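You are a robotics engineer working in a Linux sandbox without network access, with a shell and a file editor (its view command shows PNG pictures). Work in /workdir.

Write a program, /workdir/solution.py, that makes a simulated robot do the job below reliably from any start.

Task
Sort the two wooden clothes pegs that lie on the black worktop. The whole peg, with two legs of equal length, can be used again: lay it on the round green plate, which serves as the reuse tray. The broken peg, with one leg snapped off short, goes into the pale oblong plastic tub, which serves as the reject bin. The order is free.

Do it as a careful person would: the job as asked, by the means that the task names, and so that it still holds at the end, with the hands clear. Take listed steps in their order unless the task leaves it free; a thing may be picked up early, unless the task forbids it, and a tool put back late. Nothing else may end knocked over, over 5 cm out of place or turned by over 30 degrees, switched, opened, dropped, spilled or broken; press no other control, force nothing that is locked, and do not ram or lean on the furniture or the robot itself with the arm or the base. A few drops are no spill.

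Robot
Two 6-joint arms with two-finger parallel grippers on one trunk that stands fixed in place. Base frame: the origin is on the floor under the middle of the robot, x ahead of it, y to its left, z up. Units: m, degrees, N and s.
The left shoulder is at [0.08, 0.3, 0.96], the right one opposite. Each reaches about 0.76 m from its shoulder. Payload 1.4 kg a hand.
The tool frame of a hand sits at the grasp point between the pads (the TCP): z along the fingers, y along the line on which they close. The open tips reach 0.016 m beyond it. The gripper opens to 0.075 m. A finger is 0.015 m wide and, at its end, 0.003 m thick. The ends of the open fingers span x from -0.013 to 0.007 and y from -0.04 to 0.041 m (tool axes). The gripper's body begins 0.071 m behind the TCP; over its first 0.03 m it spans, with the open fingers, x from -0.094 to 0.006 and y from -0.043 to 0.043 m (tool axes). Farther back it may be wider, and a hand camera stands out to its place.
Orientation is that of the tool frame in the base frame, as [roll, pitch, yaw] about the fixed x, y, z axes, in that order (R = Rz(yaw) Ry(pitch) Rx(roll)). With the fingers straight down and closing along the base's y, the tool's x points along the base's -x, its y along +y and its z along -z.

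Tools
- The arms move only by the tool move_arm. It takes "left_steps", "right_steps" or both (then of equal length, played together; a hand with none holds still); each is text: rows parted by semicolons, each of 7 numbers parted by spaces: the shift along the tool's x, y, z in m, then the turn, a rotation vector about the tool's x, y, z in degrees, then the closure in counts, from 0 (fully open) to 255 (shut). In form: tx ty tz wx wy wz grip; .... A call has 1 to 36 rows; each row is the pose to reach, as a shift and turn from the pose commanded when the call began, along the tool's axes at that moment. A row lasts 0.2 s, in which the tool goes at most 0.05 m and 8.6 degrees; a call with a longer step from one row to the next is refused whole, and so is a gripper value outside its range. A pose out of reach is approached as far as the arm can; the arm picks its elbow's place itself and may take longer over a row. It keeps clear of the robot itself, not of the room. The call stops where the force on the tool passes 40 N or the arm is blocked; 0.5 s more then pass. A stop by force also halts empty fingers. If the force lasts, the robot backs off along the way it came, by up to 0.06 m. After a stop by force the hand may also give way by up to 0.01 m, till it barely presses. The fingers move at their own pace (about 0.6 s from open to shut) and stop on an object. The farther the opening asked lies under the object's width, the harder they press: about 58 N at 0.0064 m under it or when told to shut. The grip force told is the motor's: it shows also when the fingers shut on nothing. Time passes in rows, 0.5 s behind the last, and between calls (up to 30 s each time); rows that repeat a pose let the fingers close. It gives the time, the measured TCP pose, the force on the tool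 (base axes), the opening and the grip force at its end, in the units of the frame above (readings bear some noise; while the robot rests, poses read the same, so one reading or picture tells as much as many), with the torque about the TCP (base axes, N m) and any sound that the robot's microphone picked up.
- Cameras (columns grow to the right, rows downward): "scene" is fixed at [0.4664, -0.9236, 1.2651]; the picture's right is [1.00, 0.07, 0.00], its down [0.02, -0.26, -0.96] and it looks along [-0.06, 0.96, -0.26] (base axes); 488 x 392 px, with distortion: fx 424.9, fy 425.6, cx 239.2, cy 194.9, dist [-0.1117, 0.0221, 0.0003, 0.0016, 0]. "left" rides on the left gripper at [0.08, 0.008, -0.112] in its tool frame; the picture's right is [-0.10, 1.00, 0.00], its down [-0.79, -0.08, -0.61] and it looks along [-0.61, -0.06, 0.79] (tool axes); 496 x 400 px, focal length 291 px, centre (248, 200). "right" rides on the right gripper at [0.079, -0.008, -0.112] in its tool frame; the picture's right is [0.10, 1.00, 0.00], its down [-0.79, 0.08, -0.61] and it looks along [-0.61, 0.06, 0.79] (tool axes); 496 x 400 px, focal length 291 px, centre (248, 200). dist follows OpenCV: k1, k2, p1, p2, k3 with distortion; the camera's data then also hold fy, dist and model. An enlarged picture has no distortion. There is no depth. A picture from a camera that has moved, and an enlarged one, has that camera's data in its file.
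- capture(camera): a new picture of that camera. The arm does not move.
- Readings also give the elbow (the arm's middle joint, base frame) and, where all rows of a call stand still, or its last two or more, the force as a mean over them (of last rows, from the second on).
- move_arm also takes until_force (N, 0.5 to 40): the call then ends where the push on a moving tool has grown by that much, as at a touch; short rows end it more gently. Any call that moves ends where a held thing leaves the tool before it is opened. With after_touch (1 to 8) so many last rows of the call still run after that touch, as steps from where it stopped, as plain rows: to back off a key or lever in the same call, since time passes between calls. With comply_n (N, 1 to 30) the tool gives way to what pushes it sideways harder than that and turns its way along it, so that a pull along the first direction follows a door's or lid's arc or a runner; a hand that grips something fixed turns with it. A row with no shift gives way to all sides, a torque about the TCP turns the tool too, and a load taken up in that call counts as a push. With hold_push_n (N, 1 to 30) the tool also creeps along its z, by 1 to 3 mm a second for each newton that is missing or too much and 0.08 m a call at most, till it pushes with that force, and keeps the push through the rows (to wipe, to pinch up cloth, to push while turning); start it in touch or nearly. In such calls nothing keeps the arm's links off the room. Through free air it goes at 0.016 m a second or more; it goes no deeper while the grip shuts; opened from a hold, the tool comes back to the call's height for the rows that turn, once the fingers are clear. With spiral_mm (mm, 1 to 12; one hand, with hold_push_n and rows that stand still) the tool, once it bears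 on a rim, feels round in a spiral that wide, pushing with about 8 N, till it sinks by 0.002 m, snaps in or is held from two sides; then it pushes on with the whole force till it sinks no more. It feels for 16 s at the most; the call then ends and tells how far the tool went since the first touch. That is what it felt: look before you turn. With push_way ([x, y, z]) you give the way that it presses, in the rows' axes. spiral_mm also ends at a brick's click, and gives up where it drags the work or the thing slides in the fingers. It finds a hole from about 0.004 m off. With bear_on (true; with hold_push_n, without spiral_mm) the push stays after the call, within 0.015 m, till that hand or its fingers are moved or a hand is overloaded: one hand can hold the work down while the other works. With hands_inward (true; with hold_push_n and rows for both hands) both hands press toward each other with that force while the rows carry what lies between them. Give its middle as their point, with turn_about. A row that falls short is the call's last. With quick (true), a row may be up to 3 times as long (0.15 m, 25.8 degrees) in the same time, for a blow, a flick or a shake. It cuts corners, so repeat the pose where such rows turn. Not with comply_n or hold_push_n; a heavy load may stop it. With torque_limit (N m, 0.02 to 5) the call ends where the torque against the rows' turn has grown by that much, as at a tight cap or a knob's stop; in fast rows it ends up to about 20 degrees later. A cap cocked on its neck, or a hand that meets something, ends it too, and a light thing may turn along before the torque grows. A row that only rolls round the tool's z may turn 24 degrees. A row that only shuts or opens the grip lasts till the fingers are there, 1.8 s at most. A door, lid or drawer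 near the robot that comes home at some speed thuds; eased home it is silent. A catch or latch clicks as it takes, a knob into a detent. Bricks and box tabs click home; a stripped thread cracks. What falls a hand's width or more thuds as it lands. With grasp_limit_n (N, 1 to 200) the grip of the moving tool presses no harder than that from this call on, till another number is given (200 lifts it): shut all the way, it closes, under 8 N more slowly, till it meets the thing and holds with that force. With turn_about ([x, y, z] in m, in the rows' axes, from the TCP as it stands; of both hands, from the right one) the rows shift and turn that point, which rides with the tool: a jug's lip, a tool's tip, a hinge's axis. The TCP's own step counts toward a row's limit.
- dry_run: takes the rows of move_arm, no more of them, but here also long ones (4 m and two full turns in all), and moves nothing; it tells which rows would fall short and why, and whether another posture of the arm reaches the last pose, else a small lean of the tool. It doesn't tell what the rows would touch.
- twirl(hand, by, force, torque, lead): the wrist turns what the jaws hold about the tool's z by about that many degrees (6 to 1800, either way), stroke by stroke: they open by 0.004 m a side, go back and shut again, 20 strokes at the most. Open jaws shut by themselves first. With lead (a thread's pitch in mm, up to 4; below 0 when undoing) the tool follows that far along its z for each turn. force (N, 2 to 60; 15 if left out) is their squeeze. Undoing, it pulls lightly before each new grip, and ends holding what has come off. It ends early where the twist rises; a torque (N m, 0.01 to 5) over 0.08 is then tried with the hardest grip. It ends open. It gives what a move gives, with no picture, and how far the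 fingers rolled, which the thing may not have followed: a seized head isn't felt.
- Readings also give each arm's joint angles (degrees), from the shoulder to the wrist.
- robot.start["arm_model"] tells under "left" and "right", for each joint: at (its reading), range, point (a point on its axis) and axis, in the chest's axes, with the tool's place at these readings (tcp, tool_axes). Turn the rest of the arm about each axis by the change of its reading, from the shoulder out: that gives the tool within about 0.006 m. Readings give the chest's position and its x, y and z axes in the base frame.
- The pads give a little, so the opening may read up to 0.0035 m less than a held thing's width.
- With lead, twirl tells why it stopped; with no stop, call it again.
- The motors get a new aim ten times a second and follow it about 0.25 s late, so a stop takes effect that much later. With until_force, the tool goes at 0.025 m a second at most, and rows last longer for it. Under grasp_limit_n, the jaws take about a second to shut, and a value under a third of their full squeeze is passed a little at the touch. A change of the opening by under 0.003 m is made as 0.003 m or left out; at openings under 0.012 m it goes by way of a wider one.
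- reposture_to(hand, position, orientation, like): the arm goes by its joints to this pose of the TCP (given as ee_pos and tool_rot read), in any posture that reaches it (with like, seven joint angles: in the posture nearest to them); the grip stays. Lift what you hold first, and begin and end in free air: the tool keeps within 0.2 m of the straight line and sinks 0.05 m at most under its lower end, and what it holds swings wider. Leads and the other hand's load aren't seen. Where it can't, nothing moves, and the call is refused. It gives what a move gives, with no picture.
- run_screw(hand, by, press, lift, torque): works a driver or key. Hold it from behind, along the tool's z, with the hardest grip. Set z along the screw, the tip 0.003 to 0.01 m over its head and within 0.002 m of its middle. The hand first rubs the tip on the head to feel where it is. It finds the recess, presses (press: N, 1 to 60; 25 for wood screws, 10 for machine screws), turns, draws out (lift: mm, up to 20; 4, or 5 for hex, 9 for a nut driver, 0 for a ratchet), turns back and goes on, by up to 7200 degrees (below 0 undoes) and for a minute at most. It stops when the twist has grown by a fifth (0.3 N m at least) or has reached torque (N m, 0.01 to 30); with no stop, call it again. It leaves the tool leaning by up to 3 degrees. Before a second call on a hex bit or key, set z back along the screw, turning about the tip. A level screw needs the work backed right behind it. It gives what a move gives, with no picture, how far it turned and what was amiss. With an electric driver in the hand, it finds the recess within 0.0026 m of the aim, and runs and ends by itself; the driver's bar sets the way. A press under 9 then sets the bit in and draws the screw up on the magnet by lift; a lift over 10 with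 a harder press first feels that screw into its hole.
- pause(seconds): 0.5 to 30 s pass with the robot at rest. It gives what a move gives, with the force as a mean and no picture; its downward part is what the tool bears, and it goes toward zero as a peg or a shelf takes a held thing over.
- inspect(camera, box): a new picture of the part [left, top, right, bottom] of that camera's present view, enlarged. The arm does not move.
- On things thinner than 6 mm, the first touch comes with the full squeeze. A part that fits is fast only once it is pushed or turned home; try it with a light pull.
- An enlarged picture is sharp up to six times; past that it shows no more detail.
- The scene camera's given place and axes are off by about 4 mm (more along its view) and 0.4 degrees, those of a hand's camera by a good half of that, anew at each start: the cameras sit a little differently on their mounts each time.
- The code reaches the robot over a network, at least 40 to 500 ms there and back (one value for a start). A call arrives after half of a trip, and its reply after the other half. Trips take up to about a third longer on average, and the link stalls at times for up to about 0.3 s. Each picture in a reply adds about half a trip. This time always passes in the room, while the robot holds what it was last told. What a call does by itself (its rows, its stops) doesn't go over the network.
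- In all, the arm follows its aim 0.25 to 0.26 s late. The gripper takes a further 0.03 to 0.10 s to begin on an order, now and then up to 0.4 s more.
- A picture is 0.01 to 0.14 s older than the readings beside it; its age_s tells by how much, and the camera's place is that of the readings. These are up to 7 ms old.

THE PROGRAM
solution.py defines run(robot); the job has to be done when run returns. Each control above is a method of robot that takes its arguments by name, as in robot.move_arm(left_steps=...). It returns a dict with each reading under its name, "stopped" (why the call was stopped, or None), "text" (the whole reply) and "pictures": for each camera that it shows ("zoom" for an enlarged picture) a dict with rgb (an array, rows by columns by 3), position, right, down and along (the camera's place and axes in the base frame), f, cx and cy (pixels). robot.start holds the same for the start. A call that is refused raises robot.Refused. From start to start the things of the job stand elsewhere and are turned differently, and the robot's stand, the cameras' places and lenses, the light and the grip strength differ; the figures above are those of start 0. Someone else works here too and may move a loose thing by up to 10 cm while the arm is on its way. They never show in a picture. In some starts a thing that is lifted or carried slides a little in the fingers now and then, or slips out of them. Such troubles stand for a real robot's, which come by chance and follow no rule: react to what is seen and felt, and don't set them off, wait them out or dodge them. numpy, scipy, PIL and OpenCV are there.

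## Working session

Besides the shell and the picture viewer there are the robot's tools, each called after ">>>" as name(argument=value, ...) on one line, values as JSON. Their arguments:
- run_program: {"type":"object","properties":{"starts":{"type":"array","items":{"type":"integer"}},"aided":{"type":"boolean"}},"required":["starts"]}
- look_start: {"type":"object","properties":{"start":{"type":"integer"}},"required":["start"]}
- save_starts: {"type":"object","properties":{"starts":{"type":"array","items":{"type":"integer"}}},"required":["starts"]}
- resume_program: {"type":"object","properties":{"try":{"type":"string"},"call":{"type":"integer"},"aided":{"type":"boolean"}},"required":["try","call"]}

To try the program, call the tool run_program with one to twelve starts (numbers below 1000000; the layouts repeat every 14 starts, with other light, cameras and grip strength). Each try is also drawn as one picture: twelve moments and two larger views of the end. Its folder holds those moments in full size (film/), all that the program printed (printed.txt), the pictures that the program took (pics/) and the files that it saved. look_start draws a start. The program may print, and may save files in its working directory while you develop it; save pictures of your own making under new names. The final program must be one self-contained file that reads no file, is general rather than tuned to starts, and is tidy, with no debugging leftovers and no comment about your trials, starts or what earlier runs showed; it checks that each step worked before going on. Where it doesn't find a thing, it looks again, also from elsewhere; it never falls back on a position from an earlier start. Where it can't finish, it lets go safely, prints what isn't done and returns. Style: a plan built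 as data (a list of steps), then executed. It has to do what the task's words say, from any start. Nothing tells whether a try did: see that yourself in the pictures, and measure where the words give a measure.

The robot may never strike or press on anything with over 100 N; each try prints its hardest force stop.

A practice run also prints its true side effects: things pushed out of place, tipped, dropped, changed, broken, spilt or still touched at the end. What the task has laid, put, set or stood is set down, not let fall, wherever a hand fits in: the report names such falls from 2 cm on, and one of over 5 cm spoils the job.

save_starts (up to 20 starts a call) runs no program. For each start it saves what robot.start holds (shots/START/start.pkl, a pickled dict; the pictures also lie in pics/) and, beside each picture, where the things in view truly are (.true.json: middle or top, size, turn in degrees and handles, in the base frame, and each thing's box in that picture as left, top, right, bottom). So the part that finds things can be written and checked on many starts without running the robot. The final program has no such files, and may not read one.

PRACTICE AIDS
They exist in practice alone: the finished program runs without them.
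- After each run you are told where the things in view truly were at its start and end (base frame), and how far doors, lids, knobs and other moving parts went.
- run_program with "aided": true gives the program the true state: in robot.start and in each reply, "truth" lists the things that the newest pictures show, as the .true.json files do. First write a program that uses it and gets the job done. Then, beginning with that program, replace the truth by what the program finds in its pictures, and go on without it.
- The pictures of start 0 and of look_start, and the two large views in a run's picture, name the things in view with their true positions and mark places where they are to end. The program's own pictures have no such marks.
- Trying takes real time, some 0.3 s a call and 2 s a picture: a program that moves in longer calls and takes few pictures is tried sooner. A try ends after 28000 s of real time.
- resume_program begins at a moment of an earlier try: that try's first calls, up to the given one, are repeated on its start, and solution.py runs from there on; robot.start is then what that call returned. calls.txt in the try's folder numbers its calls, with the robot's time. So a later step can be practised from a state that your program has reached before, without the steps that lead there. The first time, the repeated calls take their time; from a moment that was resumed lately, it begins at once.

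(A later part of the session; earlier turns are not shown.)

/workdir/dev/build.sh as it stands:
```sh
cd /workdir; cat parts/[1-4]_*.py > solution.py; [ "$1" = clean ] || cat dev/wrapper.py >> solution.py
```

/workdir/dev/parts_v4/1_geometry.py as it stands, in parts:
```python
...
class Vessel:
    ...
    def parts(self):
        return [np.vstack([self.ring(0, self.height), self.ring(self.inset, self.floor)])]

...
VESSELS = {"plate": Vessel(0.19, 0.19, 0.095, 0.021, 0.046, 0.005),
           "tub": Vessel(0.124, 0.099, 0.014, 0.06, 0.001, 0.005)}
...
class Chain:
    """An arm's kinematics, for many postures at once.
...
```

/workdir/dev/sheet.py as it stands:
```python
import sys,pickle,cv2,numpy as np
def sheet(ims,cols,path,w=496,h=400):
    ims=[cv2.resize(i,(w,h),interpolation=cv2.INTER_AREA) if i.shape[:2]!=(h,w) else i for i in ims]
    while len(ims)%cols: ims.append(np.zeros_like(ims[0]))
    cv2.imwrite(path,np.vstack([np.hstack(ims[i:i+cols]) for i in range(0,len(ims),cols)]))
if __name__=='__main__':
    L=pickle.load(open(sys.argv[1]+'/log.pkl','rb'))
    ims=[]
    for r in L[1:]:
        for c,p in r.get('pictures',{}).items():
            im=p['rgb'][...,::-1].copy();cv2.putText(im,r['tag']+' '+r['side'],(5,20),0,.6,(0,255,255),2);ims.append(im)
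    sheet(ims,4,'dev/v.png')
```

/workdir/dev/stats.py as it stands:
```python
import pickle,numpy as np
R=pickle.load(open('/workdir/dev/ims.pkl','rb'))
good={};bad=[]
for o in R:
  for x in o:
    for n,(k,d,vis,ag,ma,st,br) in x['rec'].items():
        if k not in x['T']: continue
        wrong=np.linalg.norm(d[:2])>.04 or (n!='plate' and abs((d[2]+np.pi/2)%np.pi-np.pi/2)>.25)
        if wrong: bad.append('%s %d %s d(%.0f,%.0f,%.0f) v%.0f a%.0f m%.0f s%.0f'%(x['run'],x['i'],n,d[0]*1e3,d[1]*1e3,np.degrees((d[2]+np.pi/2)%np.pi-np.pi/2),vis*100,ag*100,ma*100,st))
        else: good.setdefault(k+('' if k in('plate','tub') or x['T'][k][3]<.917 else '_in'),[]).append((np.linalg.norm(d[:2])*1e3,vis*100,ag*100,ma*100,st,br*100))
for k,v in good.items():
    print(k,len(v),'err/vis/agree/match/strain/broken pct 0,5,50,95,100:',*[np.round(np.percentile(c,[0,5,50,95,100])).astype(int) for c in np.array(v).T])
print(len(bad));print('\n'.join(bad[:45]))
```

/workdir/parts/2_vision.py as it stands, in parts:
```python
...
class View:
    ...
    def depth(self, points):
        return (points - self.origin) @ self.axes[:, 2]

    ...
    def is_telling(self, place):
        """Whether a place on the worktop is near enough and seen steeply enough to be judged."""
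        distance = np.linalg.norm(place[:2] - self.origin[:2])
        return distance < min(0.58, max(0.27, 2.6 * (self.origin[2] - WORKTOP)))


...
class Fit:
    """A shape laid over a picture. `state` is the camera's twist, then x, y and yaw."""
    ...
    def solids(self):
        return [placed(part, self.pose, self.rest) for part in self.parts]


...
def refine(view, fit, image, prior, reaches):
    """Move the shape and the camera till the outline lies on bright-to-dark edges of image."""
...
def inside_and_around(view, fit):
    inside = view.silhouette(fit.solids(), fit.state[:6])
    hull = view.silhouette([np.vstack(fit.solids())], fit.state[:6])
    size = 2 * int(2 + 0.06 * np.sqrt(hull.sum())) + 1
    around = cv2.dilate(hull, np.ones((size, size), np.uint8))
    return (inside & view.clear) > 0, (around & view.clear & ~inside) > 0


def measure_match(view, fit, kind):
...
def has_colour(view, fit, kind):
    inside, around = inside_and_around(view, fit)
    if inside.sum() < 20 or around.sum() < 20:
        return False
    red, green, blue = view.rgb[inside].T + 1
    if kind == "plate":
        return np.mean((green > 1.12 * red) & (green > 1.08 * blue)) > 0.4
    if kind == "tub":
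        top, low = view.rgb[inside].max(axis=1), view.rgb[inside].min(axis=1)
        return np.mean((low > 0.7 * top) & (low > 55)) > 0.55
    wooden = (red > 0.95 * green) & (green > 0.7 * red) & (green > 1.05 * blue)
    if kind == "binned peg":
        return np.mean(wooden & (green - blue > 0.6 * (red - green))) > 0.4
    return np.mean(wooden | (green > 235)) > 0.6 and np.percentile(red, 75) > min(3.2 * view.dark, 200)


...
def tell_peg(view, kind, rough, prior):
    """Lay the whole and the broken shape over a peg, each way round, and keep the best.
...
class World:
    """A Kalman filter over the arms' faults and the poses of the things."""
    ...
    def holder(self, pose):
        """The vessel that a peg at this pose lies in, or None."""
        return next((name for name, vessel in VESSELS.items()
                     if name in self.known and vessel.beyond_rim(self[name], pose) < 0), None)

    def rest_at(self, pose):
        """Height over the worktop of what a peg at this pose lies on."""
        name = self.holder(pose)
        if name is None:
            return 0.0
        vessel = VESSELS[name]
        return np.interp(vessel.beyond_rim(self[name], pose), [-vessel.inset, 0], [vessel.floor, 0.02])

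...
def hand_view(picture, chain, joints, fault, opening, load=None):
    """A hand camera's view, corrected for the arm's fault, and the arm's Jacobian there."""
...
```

>>> run_program(starts=[26,27,28], aided=true)

```text
start 26: the program ran to its end; ended at 184 s after 117 calls; force stops 0; side effects: none; picture: runs/015_start26/film.png
truly, at the start (base frame, m): wooden clothes peg middle [0.362, 0.198, 0.914], turned 2.0 degrees; side plate top [0.499, 0.031, 0.915], turned 177.0 degrees; broken clothes peg middle [0.378, -0.205, 0.915], turned -16.0 degrees; empty food tub middle [0.526, -0.184, 0.94], turned -18.0 degrees; double oven main temperature dial middle [0.35, 0.425, 0.798], turned to 0.0 degrees (shut 0.0, open 260.0); double oven main function dial middle [0.35, 0.525, 0.798], turned to 0.0 degrees (shut 0.0, open 180.0); hob front left knob middle [0.46, 0.35, 0.93], turned to 0.0 degrees (shut 0.0, open 160.0); hob back left knob middle [0.577, 0.35, 0.93], turned to 0.0 degrees (shut 0.0, open 160.0); double oven top function dial middle [0.35, 0.775, 0.798], turned to 0.0 degrees (shut 0.0, open 180.0)
truly, at the end (base frame, m): wooden clothes peg middle [0.502, 0.031, 0.919], turned -31.0 degrees; side plate top [0.5, 0.029, 0.915], turned 177.0 degrees; broken clothes peg middle [0.521, -0.186, 0.919], turned -16.0 degrees; empty food tub middle [0.526, -0.184, 0.94], turned -19.0 degrees; hob front left knob middle [0.46, 0.35, 0.93], turned to 0.0 degrees (shut 0.0, open 160.0); hob back left knob middle [0.577, 0.35, 0.93], turned to 0.0 degrees (shut 0.0, open 160.0); side plate middle [0.5, 0.029, 0.921], turned 177.0 degrees
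truly, parts that move: double oven main temperature dial turns from 0 (shut) to 260 (open) degrees: 0 at the start, 0 to 0 on the way, 0 at the end; double oven main function dial turns from 0 (shut) to 180 (open) degrees: 0 at the start, 0 to 0 on the way, 0 at the end; hob front left knob turns from 0 (shut) to 160 (open) degrees: 0 at the start, 0 to 0 on the way, 0 at the end; hob back left knob turns from 0 (shut) to 160 (open) degrees: 0 at the start, 0 to 0 on the way, 0 at the end; double oven top function dial turns from 0 (shut) to 180 (open) degrees: 0 at the start, 0 to 0 on the way, 0 at the end; hob back right knob turns from 0 (shut) to 160 (open) degrees: 0 at the start, 0 to 0 on the way, 0 at the end; pan top drawer slides from 0 (shut) to 445 (open) mm: 0 at the start, 0 to 0 on the way, 0 at the end
STAGED DROP at [0.446 0.062 0.957]
carry: the peg slipped out of the fingers
pick: the whole peg is not where it was seen
STAGED DROP at [ 0.412 -0.194  1.001]
carry: the peg slipped out of the fingers
The whole peg is in the plate.
The broken peg is in the tub.

start 27: the program ran to its end; ended at 175 s after 112 calls; force stops 0; side effects: none; picture: runs/015_start27/film.png
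truly, at the start (base frame, m): wooden clothes peg middle [0.401, 0.164, 0.914], turned -75.0 degrees; side plate top [0.574, 0.204, 0.915], turned -84.0 degrees; broken clothes peg middle [0.413, -0.082, 0.915], turned -103.0 degrees; empty food tub middle [0.547, -0.194, 0.94], turned 165.0 degrees; side plate middle [0.574, 0.204, 0.921], turned -84.0 degrees; hob front left knob middle [0.51, 0.6, 0.93], turned to 0.0 degrees (shut 0.0, open 160.0); pan top drawer middle [0.619, 0.091, 0.744], slid to 0.0 (shut 0.0, open 0.445); hob back left knob middle [0.627, 0.6, 0.93], turned to 0.0 degrees (shut 0.0, open 160.0)
truly, at the end (base frame, m): wooden clothes peg middle [0.577, 0.206, 0.919], turned -10.0 degrees; side plate top [0.574, 0.204, 0.915], turned -84.0 degrees; broken clothes peg middle [0.548, -0.193, 0.919], turned 162.0 degrees; empty food tub middle [0.547, -0.193, 0.94], turned 165.0 degrees; side plate middle [0.574, 0.204, 0.921], turned -84.0 degrees; hob front left knob middle [0.51, 0.6, 0.93], turned to 0.0 degrees (shut 0.0, open 160.0)
truly, parts that move: hob front left knob turns from 0 (shut) to 160 (open) degrees: 0 at the start, 0 to 0 on the way, 0 at the end; pan top drawer slides from 0 (shut) to 445 (open) mm: 0 at the start, 0 to 0 on the way, 0 at the end; hob back left knob turns from 0 (shut) to 160 (open) degrees: 0 at the start, 0 to 0 on the way, 0 at the end; hob back right knob turns from 0 (shut) to 160 (open) degrees: 0 at the start, 0 to 0 on the way, 0 at the end; kettle lid turns from 0 (shut) to 82 (open) degrees: -0 at the start, -0 to -0 on the way, -0 at the end; kettle switch turns from 0 (shut) to 14 (open) degrees: 0 at the start, 0 to 0 on the way, 0 at the end
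STAGED DROP at [0.551 0.208 0.963]
lay: the peg slipped out of the fingers
STAGED DROP at [ 0.447 -0.12   0.997]
carry: the peg slipped out of the fingers
The whole peg is in the plate.
The broken peg is in the tub.

start 28: the program ran to its end; ended at 238 s after 138 calls; force stops 0; side effects: none; picture: runs/015_start28/film.png
truly, at the start (base frame, m): wooden clothes peg middle [0.433, 0.091, 0.914], turned 162.0 degrees; side plate top [0.52, -0.061, 0.915], turned -90.0 degrees; broken clothes peg middle [0.43, -0.386, 0.915], turned -17.0 degrees; empty food tub middle [0.416, -0.242, 0.94], turned -102.0 degrees; hob front left knob middle [0.46, 0.4, 0.93], turned to 0.0 degrees (shut 0.0, open 160.0); double oven main temperature dial middle [0.35, 0.475, 0.798], turned to 0.0 degrees (shut 0.0, open 260.0); hob back left knob middle [0.577, 0.4, 0.93], turned to 0.0 degrees (shut 0.0, open 160.0); double oven main function dial middle [0.35, 0.575, 0.798], turned to 0.0 degrees (shut 0.0, open 180.0); hob back right knob middle [0.693, 0.4, 0.93], turned to 0.0 degrees (shut 0.0, open 160.0); side plate middle [0.52, -0.061, 0.921], turned -90.0 degrees
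truly, at the end (base frame, m): wooden clothes peg middle [0.512, -0.063, 0.919], turned -163.0 degrees; side plate top [0.521, -0.061, 0.915], turned -90.0 degrees; broken clothes peg middle [0.418, -0.242, 0.919], turned 18.0 degrees; empty food tub middle [0.416, -0.241, 0.94], turned -102.0 degrees; hob front left knob middle [0.46, 0.4, 0.93], turned to 0.0 degrees (shut 0.0, open 160.0); hob back left knob middle [0.577, 0.4, 0.93], turned to 0.0 degrees (shut 0.0, open 160.0); side plate middle [0.521, -0.061, 0.921], turned -90.0 degrees
truly, parts that move: hob front left knob turns from 0 (shut) to 160 (open) degrees: 0 at the start, 0 to 0 on the way, 0 at the end; double oven main temperature dial turns from 0 (shut) to 260 (open) degrees: 0 at the start, 0 to 0 on the way, 0 at the end; hob back left knob turns from 0 (shut) to 160 (open) degrees: 0 at the start, 0 to 0 on the way, 0 at the end; double oven main function dial turns from 0 (shut) to 180 (open) degrees: 0 at the start, 0 to 0 on the way, 0 at the end; hob back right knob turns from 0 (shut) to 160 (open) degrees: 0 at the start, 0 to 0 on the way, 0 at the end; pan top drawer slides from 0 (shut) to 445 (open) mm: 0 at the start, 0 to 0 on the way, 0 at the end; kettle lid turns from 0 (shut) to 82 (open) degrees: -0 at the start, -0 to -0 on the way, -0 at the end; kettle switch turns from 0 (shut) to 14 (open) degrees: 0 at the start, 0 to 0 on the way, 0 at the end
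STAGED DROP at [ 0.512 -0.061  0.96 ]
lay: the peg slipped out of the fingers
pick: the peg is no longer where the hand is going
pick: the peg is no longer where the hand is going
lay: the plate is no longer where the hand is going
STAGED DROP at [ 0.424 -0.376  0.948]
carry: the peg slipped out of the fingers
The whole peg is in the plate.
The broken peg is in the tub.
```

```bash
cd /workdir && sed -n 12,75p runs/015_start28/notes.txt | cut -c1-210
```

```text
 19  33.6 done pick whole left
 21  37.1 look l [ 0.472 -0.027  0.96 ] pl(0.512,-0.063,4|86 99 95 s3)
 21  37.1 done carry whole left
 24  45.3 !! lay Setback('the peg slipped out of the fingers')
 26  46.6 look r [ 0.25  -0.31   1.112] pl(0.512,-0.063,3|100 93 83 s1) tu(0.410,-0.242,78|100 100 93 s1) se(0.426,-0.384,343|100 100 94 s0 b0.08) fi(0.505,-0.049,141|100 64 91 s0 b-0.02)
 28  53.1 look l [0.255 0.309 1.112] pl(0.511,-0.063,4|74 100 94 s0) fi(0.509,-0.061,142|100 78 80 s0 b-0.00)
 28  53.1 done recover whole left
 28  53.1 done find whole left
 30  60.3 look l [ 0.499 -0.048  0.965] pl(0.513,-0.064,4|63 100 94 s1) tu(0.413,-0.254,78|36 94 91 s0) fi(0.504,-0.055,142|100 94 77 s0 b-0.09)
 32  62.5 look l [ 0.5   -0.052  0.954] pl(0.512,-0.063,5|71 100 92 s1) fi(0.507,-0.057,141|100 80 74 s0 b0.04)
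 34  64.6 look l [ 0.504 -0.054  0.933] pl(0.512,-0.063,7|84 100 91 s1) fi(0.510,-0.059,141|100 72 70 s0 b0.05)
 34  64.6 !! pick Setback('the peg is no longer where the hand is going')
 37  68.3 look r [ 0.25  -0.31   1.111] pl(0.512,-0.063,6|100 87 80 s1) tu(0.411,-0.241,78|100 100 93 s1) se(0.426,-0.384,343|100 100 94 s0 b0.08) fi(0.505,-0.049,141|100 64 89 s0 b-0.02)
 39  74.8 look l [0.255 0.309 1.114] pl(0.511,-0.060,7|77 100 94 s0) fi(0.503,-0.052,142|100 90 78 s0 b0.03)
 39  74.8 done recover whole left
 39  74.8 done find whole left
 41  80.9 look l [ 0.487 -0.035  0.96 ] pl(0.512,-0.062,6|88 100 93 s1)
 43  83.3 look l [ 0.487 -0.035  0.96 ] pl(0.513,-0.062,5|89 100 93 s1) fi(0.504,-0.054,142|100 84 62 s0 b0.15)
 45  85.4 look l [ 0.495 -0.044  0.946] pl(0.513,-0.063,3|87 100 91 s0)
 47  87.7 look l [ 0.495 -0.044  0.946] pl(0.513,-0.063,0|88 100 91 s0)
 47  87.7 !! pick Setback('the peg is no longer where the hand is going')
 50  91.1 look r [ 0.25  -0.311  1.111] pl(0.512,-0.064,1|100 88 79 s1) tu(0.411,-0.243,78|100 100 93 s1) se(0.427,-0.385,343|100 100 94 s0 b0.09) fi(0.504,-0.052,142|100 66 86 s0 b-0.02)
 52  97.0 look l [0.254 0.311 1.112] pl(0.511,-0.061,0|76 100 94 s0) fi(0.504,-0.054,142|100 91 76 s0 b0.00)
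 52  97.0 done recover whole left
 52  97.0 done find whole left
 54 103.5 look r [ 0.488 -0.049  0.966] pl(0.514,-0.061,6|81 100 95 s2) tu(0.412,-0.242,78|28 88 88 s0) fi(0.506,-0.053,142|100 82 79 s0 b0.13)
 56 105.7 look r [ 0.497 -0.05   0.951] pl(0.514,-0.061,8|87 100 95 s1) tu(0.413,-0.241,78|22 75 85 s0) fi(0.509,-0.054,142|100 83 74 s0 b0.07)
 58 107.7 look r [ 0.507 -0.05   0.937] pl(0.514,-0.060,7|87 100 94 s1) tu(0.413,-0.240,78|17 93 79 s0) fi(0.512,-0.056,142|100 65 67 s0 b-0.06)
 61 112.5 touch h=4.3 xy err [1.  0.5] pitch 30 roll 1 head -37 cost 1.5 F [0.6, 0.9, 4.4]
 62 114.8 grip 0.0 -> 0.0121
 63 116.5 done pick whole right
 65 122.5 look r [ 0.453 -0.069  0.951] pl(0.515,-0.061,5|81 99 94 s2)
 65 122.5 done carry whole right
 67 125.4 look r [ 0.507 -0.063  0.958]
 69 127.6 look r [ 0.508 -0.063  0.959]
 69 127.6 !! lay Setback('the plate is no longer where the hand is going')
 69 127.6 done recover whole right
 71 131.0 look r [ 0.456 -0.08   0.95 ] pl(0.515,-0.062,4|81 99 94 s2)
 71 131.0 done carry whole right
 73 134.3 look r [ 0.508 -0.065  0.958] pl(0.515,-0.063,6|57 100 95 s1)
 75 136.5 look r [ 0.508 -0.064  0.943] pl(0.516,-0.063,5|64 100 93 s1)
 77 138.3 look r [ 0.509 -0.065  0.934] pl(0.516,-0.064,4|88 100 90 s1)
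 80 143.3 touch h=3.3 xy err [0.9 0.6] pitch 33 roll -0 head 17 cost 0.4 F [0.5, 0.0, 6.0]
 81 143.3 look r [ 0.51  -0.064  0.92 ] pl(0.516,-0.064,3|87 100 88 s1)
 82 145.7 grip 0.027 -> 0.027
 83 147.7 done lay whole right
 85 149.4 look r [ 0.507 -0.065  0.966] pl(0.516,-0.064,5|56 100 93 s0) fi(0.510,-0.065,-162|100 94 79 s0 b-0.13)
 85 149.4 done confirm whole right
 85 149.4 done find broken right
 87 156.4 look r [ 0.421 -0.383  0.957] tu(0.413,-0.242,78|21 100 95 s0) se(0.428,-0.385,343|100 98 94 s0 b0.47)
 89 158.6 look r [ 0.424 -0.385  0.942] tu(0.413,-0.243,78|19 100 95 s0) se(0.427,-0.386,343|100 98 94 s0 b0.47)
 91 160.6 look r [ 0.428 -0.386  0.927] se(0.427,-0.386,343|100 97 94 s0 b0.57)
 94 165.7 touch h=1.0 xy err [2.7 0.2] pitch 16 roll 0 head -17 cost 0.0 F [3.7, -1.6, 7.3]
 95 168.2 grip 0.0 -> 0.0127
 96 169.9 done pick broken right
 99 175.7 !! carry Setback('the peg slipped out of the fingers')
101 179.2 look r [ 0.251 -0.31   1.112] pl(0.514,-0.064,1|100 100 86 s2) tu(0.412,-0.244,78|100 99 93 s2) se(0.426,-0.381,-16|100 100 94 s0 b0.09) fi(0.510,-0.063,-163|100 90 75 s0 b0.06)
101 179.2 done recover broken right
101 179.2 done find broken right
103 184.0 look r [ 0.419 -0.377  0.963] tu(0.412,-0.244,78|26 100 93 s0) se(0.425,-0.381,344|100 97 94 s0 b0.43)
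105 186.1 look r [ 0.423 -0.379  0.945] tu(0.412,-0.244,78|23 100 95 s0) se(0.424,-0.381,344|100 97 94 s0 b0.48)
107 188.0 look r [ 0.425 -0.38   0.93 ] tu(0.412,-0.244,78|20 100 95 s0) se(0.424,-0.381,344|100 97 94 s0 b0.55)
110 193.2 touch h=0.5 xy err [-0.3  0.1] pitch 15 roll -0 head -16 cost 0.0 F [0.9, 0.5, 6.5]
111 195.5 grip 0.0 -> 0.0126
```

```bash
cd /workdir && export OMP_NUM_THREADS=1 OPENBLAS_NUM_THREADS=1 && cat dev/pick.py | head -30; python dev/pick.py 015_start28:34,45,67,73
```

```text
import sys,pickle,cv2,numpy as np
sys.path.insert(0,'/workdir/dev')
from sheet import sheet
import glob
# usage: pick.py 008_start1:64,66 ...
ims=[]
for a in sys.argv[1:]:
    run,ids=a.split(':');L=pickle.load(open('/workdir/runs/%s/log.pkl'%run,'rb'))
    for i in ids.split(','):
        for c,p in L[int(i)]['pictures'].items():
            im=p['rgb'][...,::-1].copy();cv2.putText(im,run.replace('start','')+' '+i+' '+c,(5,390),0,.6,(0,255,255),2);ims.append(im)
sheet(ims,min(4,len(ims)),'/workdir/dev/v.png')
```

View /workdir/dev/v.png

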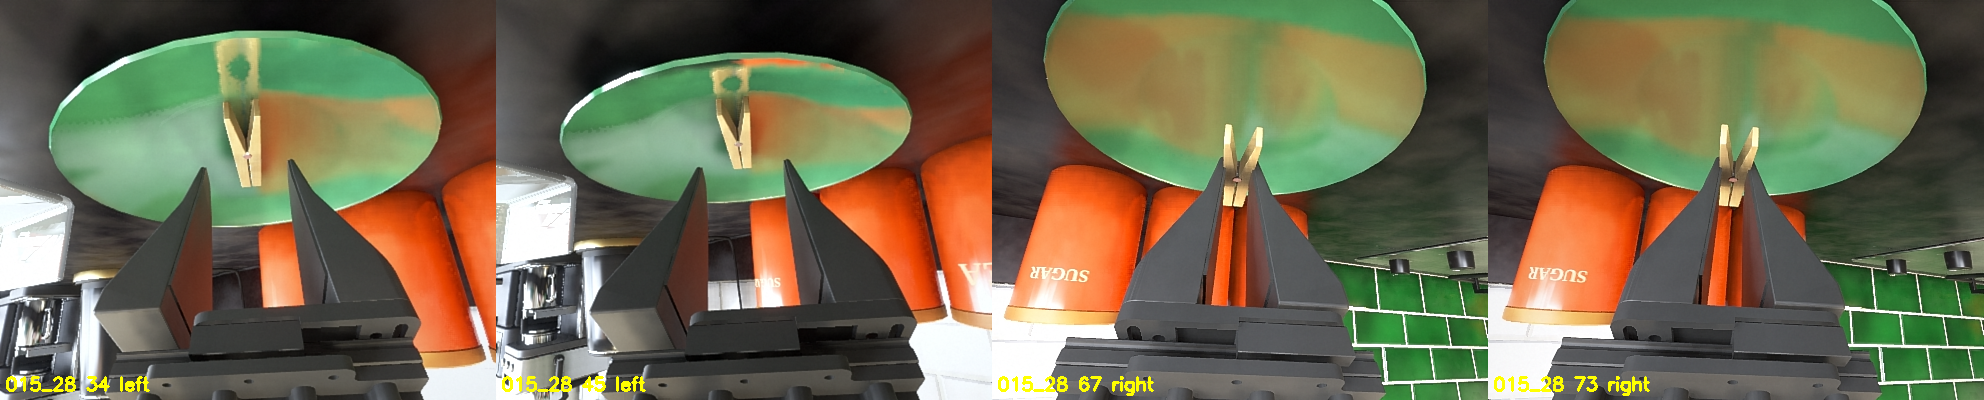

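```bash
cd /workdir && export OMP_NUM_THREADS=1 OPENBLAS_NUM_THREADS=1 && cat > dev/green.py <<'E'
import sys;sys.path.insert(0,'/workdir/dev')
import replay as R, numpy as np, pickle
from multiprocessing import Pool
def job(run):
    L=pickle.load(open('/workdir/runs/'+run+'/log.pkl','rb'));ch={s:R.Chain(L[0],s) for s in R.SIDES};out=[]
    for i,r in enumerate(L):
        if 'joints' not in r: continue
        W=R.World(ch);W.__dict__.update(pickle.loads(r['world']))
        if 'plate' not in W.known: continue
        side=r['side'];view,J=R.hand_view(r['pictures'][side],ch[side],r['joints'],W[side],r['opening'],r['load'])
        fit=R.Fit(R.VESSELS['plate'].parts(),np.r_[np.zeros(6),W['plate']])
        if view.depth(np.vstack(fit.solids())).min()<.03: continue
        fit=R.refine(view,fit,view.channels['plate'],(np.zeros(6),np.diag(1/np.r_[[.004]*3,[.015]*3]**2)),(14,9,6,4,3))
        if fit.visible>.15 and fit.agreeing>.8:
            R.measure_match(view,fit,'plate');ins,_=R.inside_and_around(view,fit);red,g,b=view.rgb[ins].T+1
            out.append((np.mean((g>1.12*red)&(g>1.08*b)),run,i,fit.match,fit.visible))
    return out
if __name__=='__main__':
    import glob,os
    runs=[os.path.basename(p) for p in sorted(glob.glob('/workdir/runs/01[2-5]*'))]
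    A=sorted(sum(Pool(2).map(job,runs,1),[]))
    print(len(A),np.round(np.percentile([a[0] for a in A],[0,1,5,25,50]),2))
    for a in A[:12]: print('%.2f %s %d m%.2f v%.2f'%a)
E
python dev/green.py
```

```text
491 [0.37 0.43 0.53 0.66 0.79]
0.37 012_start17 12 m0.72 v0.29
0.39 015_start28 69 m0.95 v0.57
0.39 015_start28 67 m0.95 v0.56
0.41 015_start28 71 m0.94 v0.80
0.41 015_start28 73 m0.95 v0.57
0.43 014_start31 12 m0.74 v0.27
0.43 015_start28 65 m0.94 v0.80
0.43 012_start18 25 m0.96 v0.53
0.45 015_start28 85 m0.93 v0.53
0.45 015_start28 50 m0.80 v1.00
0.46 015_start28 75 m0.93 v0.63
0.47 015_start28 37 m0.81 v1.00
```

```bash
cd /workdir && export OMP_NUM_THREADS=1 OPENBLAS_NUM_THREADS=1 && sed -i 's/(green > 1.08 \* blue)) > 0.4/(green > 1.08 * blue)) > 0.2/' parts/2_vision.py && grep -n "1.08" parts/2_vision.py && cat > dev/margins.py <<'E'
import sys;sys.path.insert(0,'/workdir/dev')
import replay as R, numpy as np, pickle
from multiprocessing import Pool
def job(run):
    L=pickle.load(open('/workdir/runs/'+run+'/log.pkl','rb'));ch={s:R.Chain(L[0],s) for s in R.SIDES};out=[]
    for i,r in enumerate(L):
        if 'joints' not in r: continue
        W=R.World(ch);W.__dict__.update(pickle.loads(r['world']))
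        side=r['side'];view,J=R.hand_view(r['pictures'][side],ch[side],r['joints'],W[side],r['opening'],r['load'])
        pr=(np.zeros(6),np.diag(1/np.r_[[.004]*3,[.015]*3]**2))
        for n in ['tub',*R.PEGS]:
            if n not in W.known or n==r['held']: continue
            kind='tub' if n=='tub' else 'peg'
            if kind=='peg' and W.holder(W[n])=='tub': continue
            fit=R.Fit(R.VESSELS['tub'].parts(),np.r_[np.zeros(6),W[n]]) if n=='tub' else R.Fit(R.PLAIN_PEG,np.r_[np.zeros(6),W[n]],W.rest_at(W[n]))
            if view.depth(np.vstack(fit.solids())).min()<.03 or not view.is_telling(W[n]): continue
            fit=R.refine(view,fit,view.channels[kind],pr,(14,9,6,4,3) if n=='tub' else (9,6))
            if kind=='peg':
                if fit.agreeing<.25 or fit.visible<.6: continue
                fit=R.tell_peg(view,'peg',fit,pr)
            if fit.visible>.15 and fit.agreeing>.7:
                R.measure_match(view,fit,kind);ins,_=R.inside_and_around(view,fit)
                if ins.sum()<20 or fit.match<.6: continue
                red,g,b=view.rgb[ins].T+1
                if n=='tub':
                    top,low=view.rgb[ins].max(axis=1),view.rgb[ins].min(axis=1)
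                    out.append(('tub pale',np.mean((low>.7*top)&(low>55)),run,i,fit.match,fit.visible))
                else:
                    wooden=(red>.95*g)&(g>.7*red)&(g>1.05*b);k='on plate' if W.holder(W[n]) else 'peg'
                    out.append((k+' wooden',np.mean(wooden|(g>235)),run,i,fit.match,fit.visible))
                    out.append((k+' bright',np.percentile(red,75)/min(3.2*view.dark,200),run,i,fit.match,fit.visible))
    return out
if __name__=='__main__':
    import glob,os
    runs=[os.path.basename(p) for p in sorted(glob.glob('/workdir/runs/'+sys.argv[1]+'*'))]
    B=sorted(sum(Pool(2).map(job,runs,1),[]))
    for k in sorted({b[0] for b in B}):
        A=[b[1:] for b in B if b[0]==k]
        print(k,len(A),np.round(np.percentile([a[0] for a in A],[0,1,5,25,50]),2),' | '.join('%.2f %s %d m%.2f v%.2f'%a for a in A[:4]))
E
python dev/margins.py '01[2-5]'; python dev/margins.py '009'
```

```text
209:        return np.mean((green > 1.12 * red) & (green > 1.08 * blue)) > 0.2
on plate bright 144 [1.18 1.22 1.28 1.43 1.59] 1.18 012_start11 38 m0.87 v1.00 | 1.20 013_start25 35 m0.88 v1.00 | 1.25 013_start21 69 m0.90 v1.00 | 1.26 015_start28 85 m0.82 v1.00
on plate wooden 144 [0.72 0.78 0.81 0.86 0.92] 0.72 013_start23 37 m0.84 v1.00 | 0.77 012_start11 138 m0.81 v1.00 | 0.78 014_start29 104 m0.70 v1.00 | 0.79 014_start29 71 m0.70 v1.00
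peg bright 299 [0.98 1.06 1.16 1.32 1.45] 0.98 012_start17 33 m0.70 v0.86 | 0.98 012_start17 29 m0.64 v0.99 | 1.02 014_start28 54 m0.73 v0.89 | 1.06 012_start11 12 m0.94 v1.00
peg wooden 299 [0.8  0.93 0.95 0.99 1.  ] 0.80 013_start21 10 m0.90 v1.00 | 0.89 014_start28 54 m0.73 v0.89 | 0.93 014_start31 16 m0.92 v1.00 | 0.93 015_start28 10 m0.89 v1.00
tub pale 436 [0.88 0.94 0.96 0.99 1.  ] 0.88 012_start19 43 m0.95 v0.52 | 0.91 012_start14 81 m0.94 v0.74 | 0.93 012_start19 45 m0.94 v0.48 | 0.94 013_start22 39 m0.91 v0.62
on plate bright 56 [1.2  1.21 1.22 1.35 1.46] 1.20 009_start12 37 m0.92 v1.00 | 1.21 009_start12 39 m0.89 v1.00 | 1.22 009_start12 76 m0.77 v1.00 | 1.22 009_start12 80 m0.88 v1.00
on plate wooden 56 [0.6  0.62 0.72 0.82 0.87] 0.60 009_start12 76 m0.77 v1.00 | 0.63 009_start12 78 m0.80 v1.00 | 0.71 009_start12 92 m0.75 v1.00 | 0.72 009_start12 39 m0.89 v1.00
peg bright 76 [1.11 1.12 1.19 1.29 1.5 ] 1.11 009_start11 97 m0.90 v1.00 | 1.12 009_start11 169 m0.89 v1.00 | 1.13 009_start11 49 m0.88 v1.00 | 1.15 009_start11 124 m0.89 v1.00
peg wooden 76 [0.93 0.94 0.95 0.98 1.  ] 0.93 009_start9 14 m0.82 v1.00 | 0.94 009_start11 49 m0.88 v1.00 | 0.94 009_start11 97 m0.90 v1.00 | 0.95 009_start11 47 m0.88 v1.00
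tub pale 113 [0.93 0.94 0.96 0.99 1.  ] 0.93 009_start7 73 m0.94 v1.00 | 0.94 009_start8 40 m0.92 v0.62 | 0.94 009_start8 42 m0.92 v0.50 | 0.96 009_start9 65 m0.94 v0.57
```

```bash
cd /workdir && export OMP_NUM_THREADS=1 OPENBLAS_NUM_THREADS=1 && python dev/pick.py 012_start17:29,33 012_start11:12 014_start28:54; grep -E "^ *(29|33) " runs/012_start17/notes.txt | cut -c1-200
```

```text
 29  54.8 look l [0.468 0.057 0.923] pl(0.468,0.055,1|56 98 82 s0)
 33  59.5 look l [0.471 0.054 0.918] pl(0.468,0.055,1|56 90 86 s0)
```

View /workdir/dev/v.png

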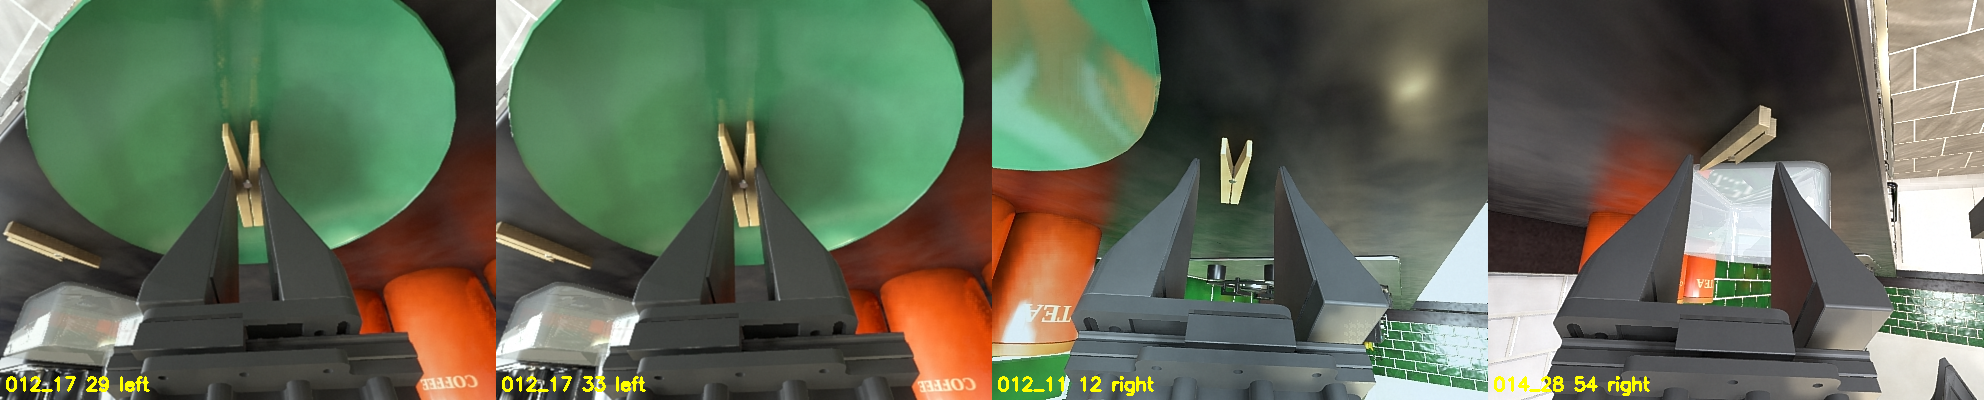

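```bash
cd /workdir && export OMP_NUM_THREADS=1 OPENBLAS_NUM_THREADS=1 && sed -i 's/np.mean(wooden | (green > 235)) > 0.6 and np.percentile(red, 75) > min(3.2 \* view.dark, 200)/np.mean(wooden | (green > 235)) > 0.5 and np.percentile(red, 75) > min(2.5 * view.dark, 160)/' parts/2_vision.py && grep -n "2.5 \* view.dark" parts/2_vision.py && time python dev/replay.py -q 012_start14 012_start15 012_start16 012_start17 012_start18 012_start19 012_start20 012_start11 013_start21 013_start22 013_start23 013_start24 013_start25 009_start7 009_start8 009_start9 009_start10 009_start11 009_start12 009_start13 008_start1 008_start2 008_start3 008_start4 008_start5:250 008_start6 014_start26 014_start27 014_start28 014_start29 014_start30 014_start31 015_start26 015_start27 015_start28 && python dev/stats.py
```

```text
216:    return np.mean(wooden | (green > 235)) > 0.5 and np.percentile(red, 75) > min(2.5 * view.dark, 160)
plate 881 err/vis/agree/match/strain/broken pct 0,5,50,95,100: [ 0  1  5 11 20] [ 17  30  76 100 100] [ 51  95 100 100 100] [42 83 95 97 98] [ 0  0  0  3 15] [0 0 0 0 0]
tub 830 err/vis/agree/match/strain/broken pct 0,5,50,95,100: [ 0  2  4 10 26] [ 17  30  77 100 100] [ 62  91 100 100 100] [77 88 93 96 98] [ 0  0  0  3 21] [0 0 0 0 0]
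whole 216 err/vis/agree/match/strain/broken pct 0,5,50,95,100: [ 0  2  6 12 23] [ 61  87 100 100 100] [ 67  78  98 100 100] [81 87 92 95 96] [0 0 0 1 5] [-43 -36 -14  -3  -1]
broken 304 err/vis/agree/match/strain/broken pct 0,5,50,95,100: [ 0  1  5 11 21] [ 67 100 100 100 100] [ 66  82  97 100 100] [64 74 92 95 95] [0 0 0 1 2] [  1   5  39  85 129]
whole_in 404 err/vis/agree/match/strain/broken pct 0,5,50,95,100: [ 0  2  5 14 36] [ 62  87 100 100 100] [ 52  62  88 100 100] [66 75 84 91 94] [0 0 0 0 0] [-25 -10  -2   3  13]
broken_in 64 err/vis/agree/match/strain/broken pct 0,5,50,95,100: [ 0  1  4  7 16] [ 40  62 100 100 100] [ 73  74  93  99 100] [78 82 90 94 94] [0 0 0 0 0] [-26 -24  18  49  60]
0

real	4m5.979s
user	7m50.783s
sys	0m2.703s
```

```bash
cd /workdir && sh dev/build.sh && grep -c STAGED solution.py
```

```text
0
```

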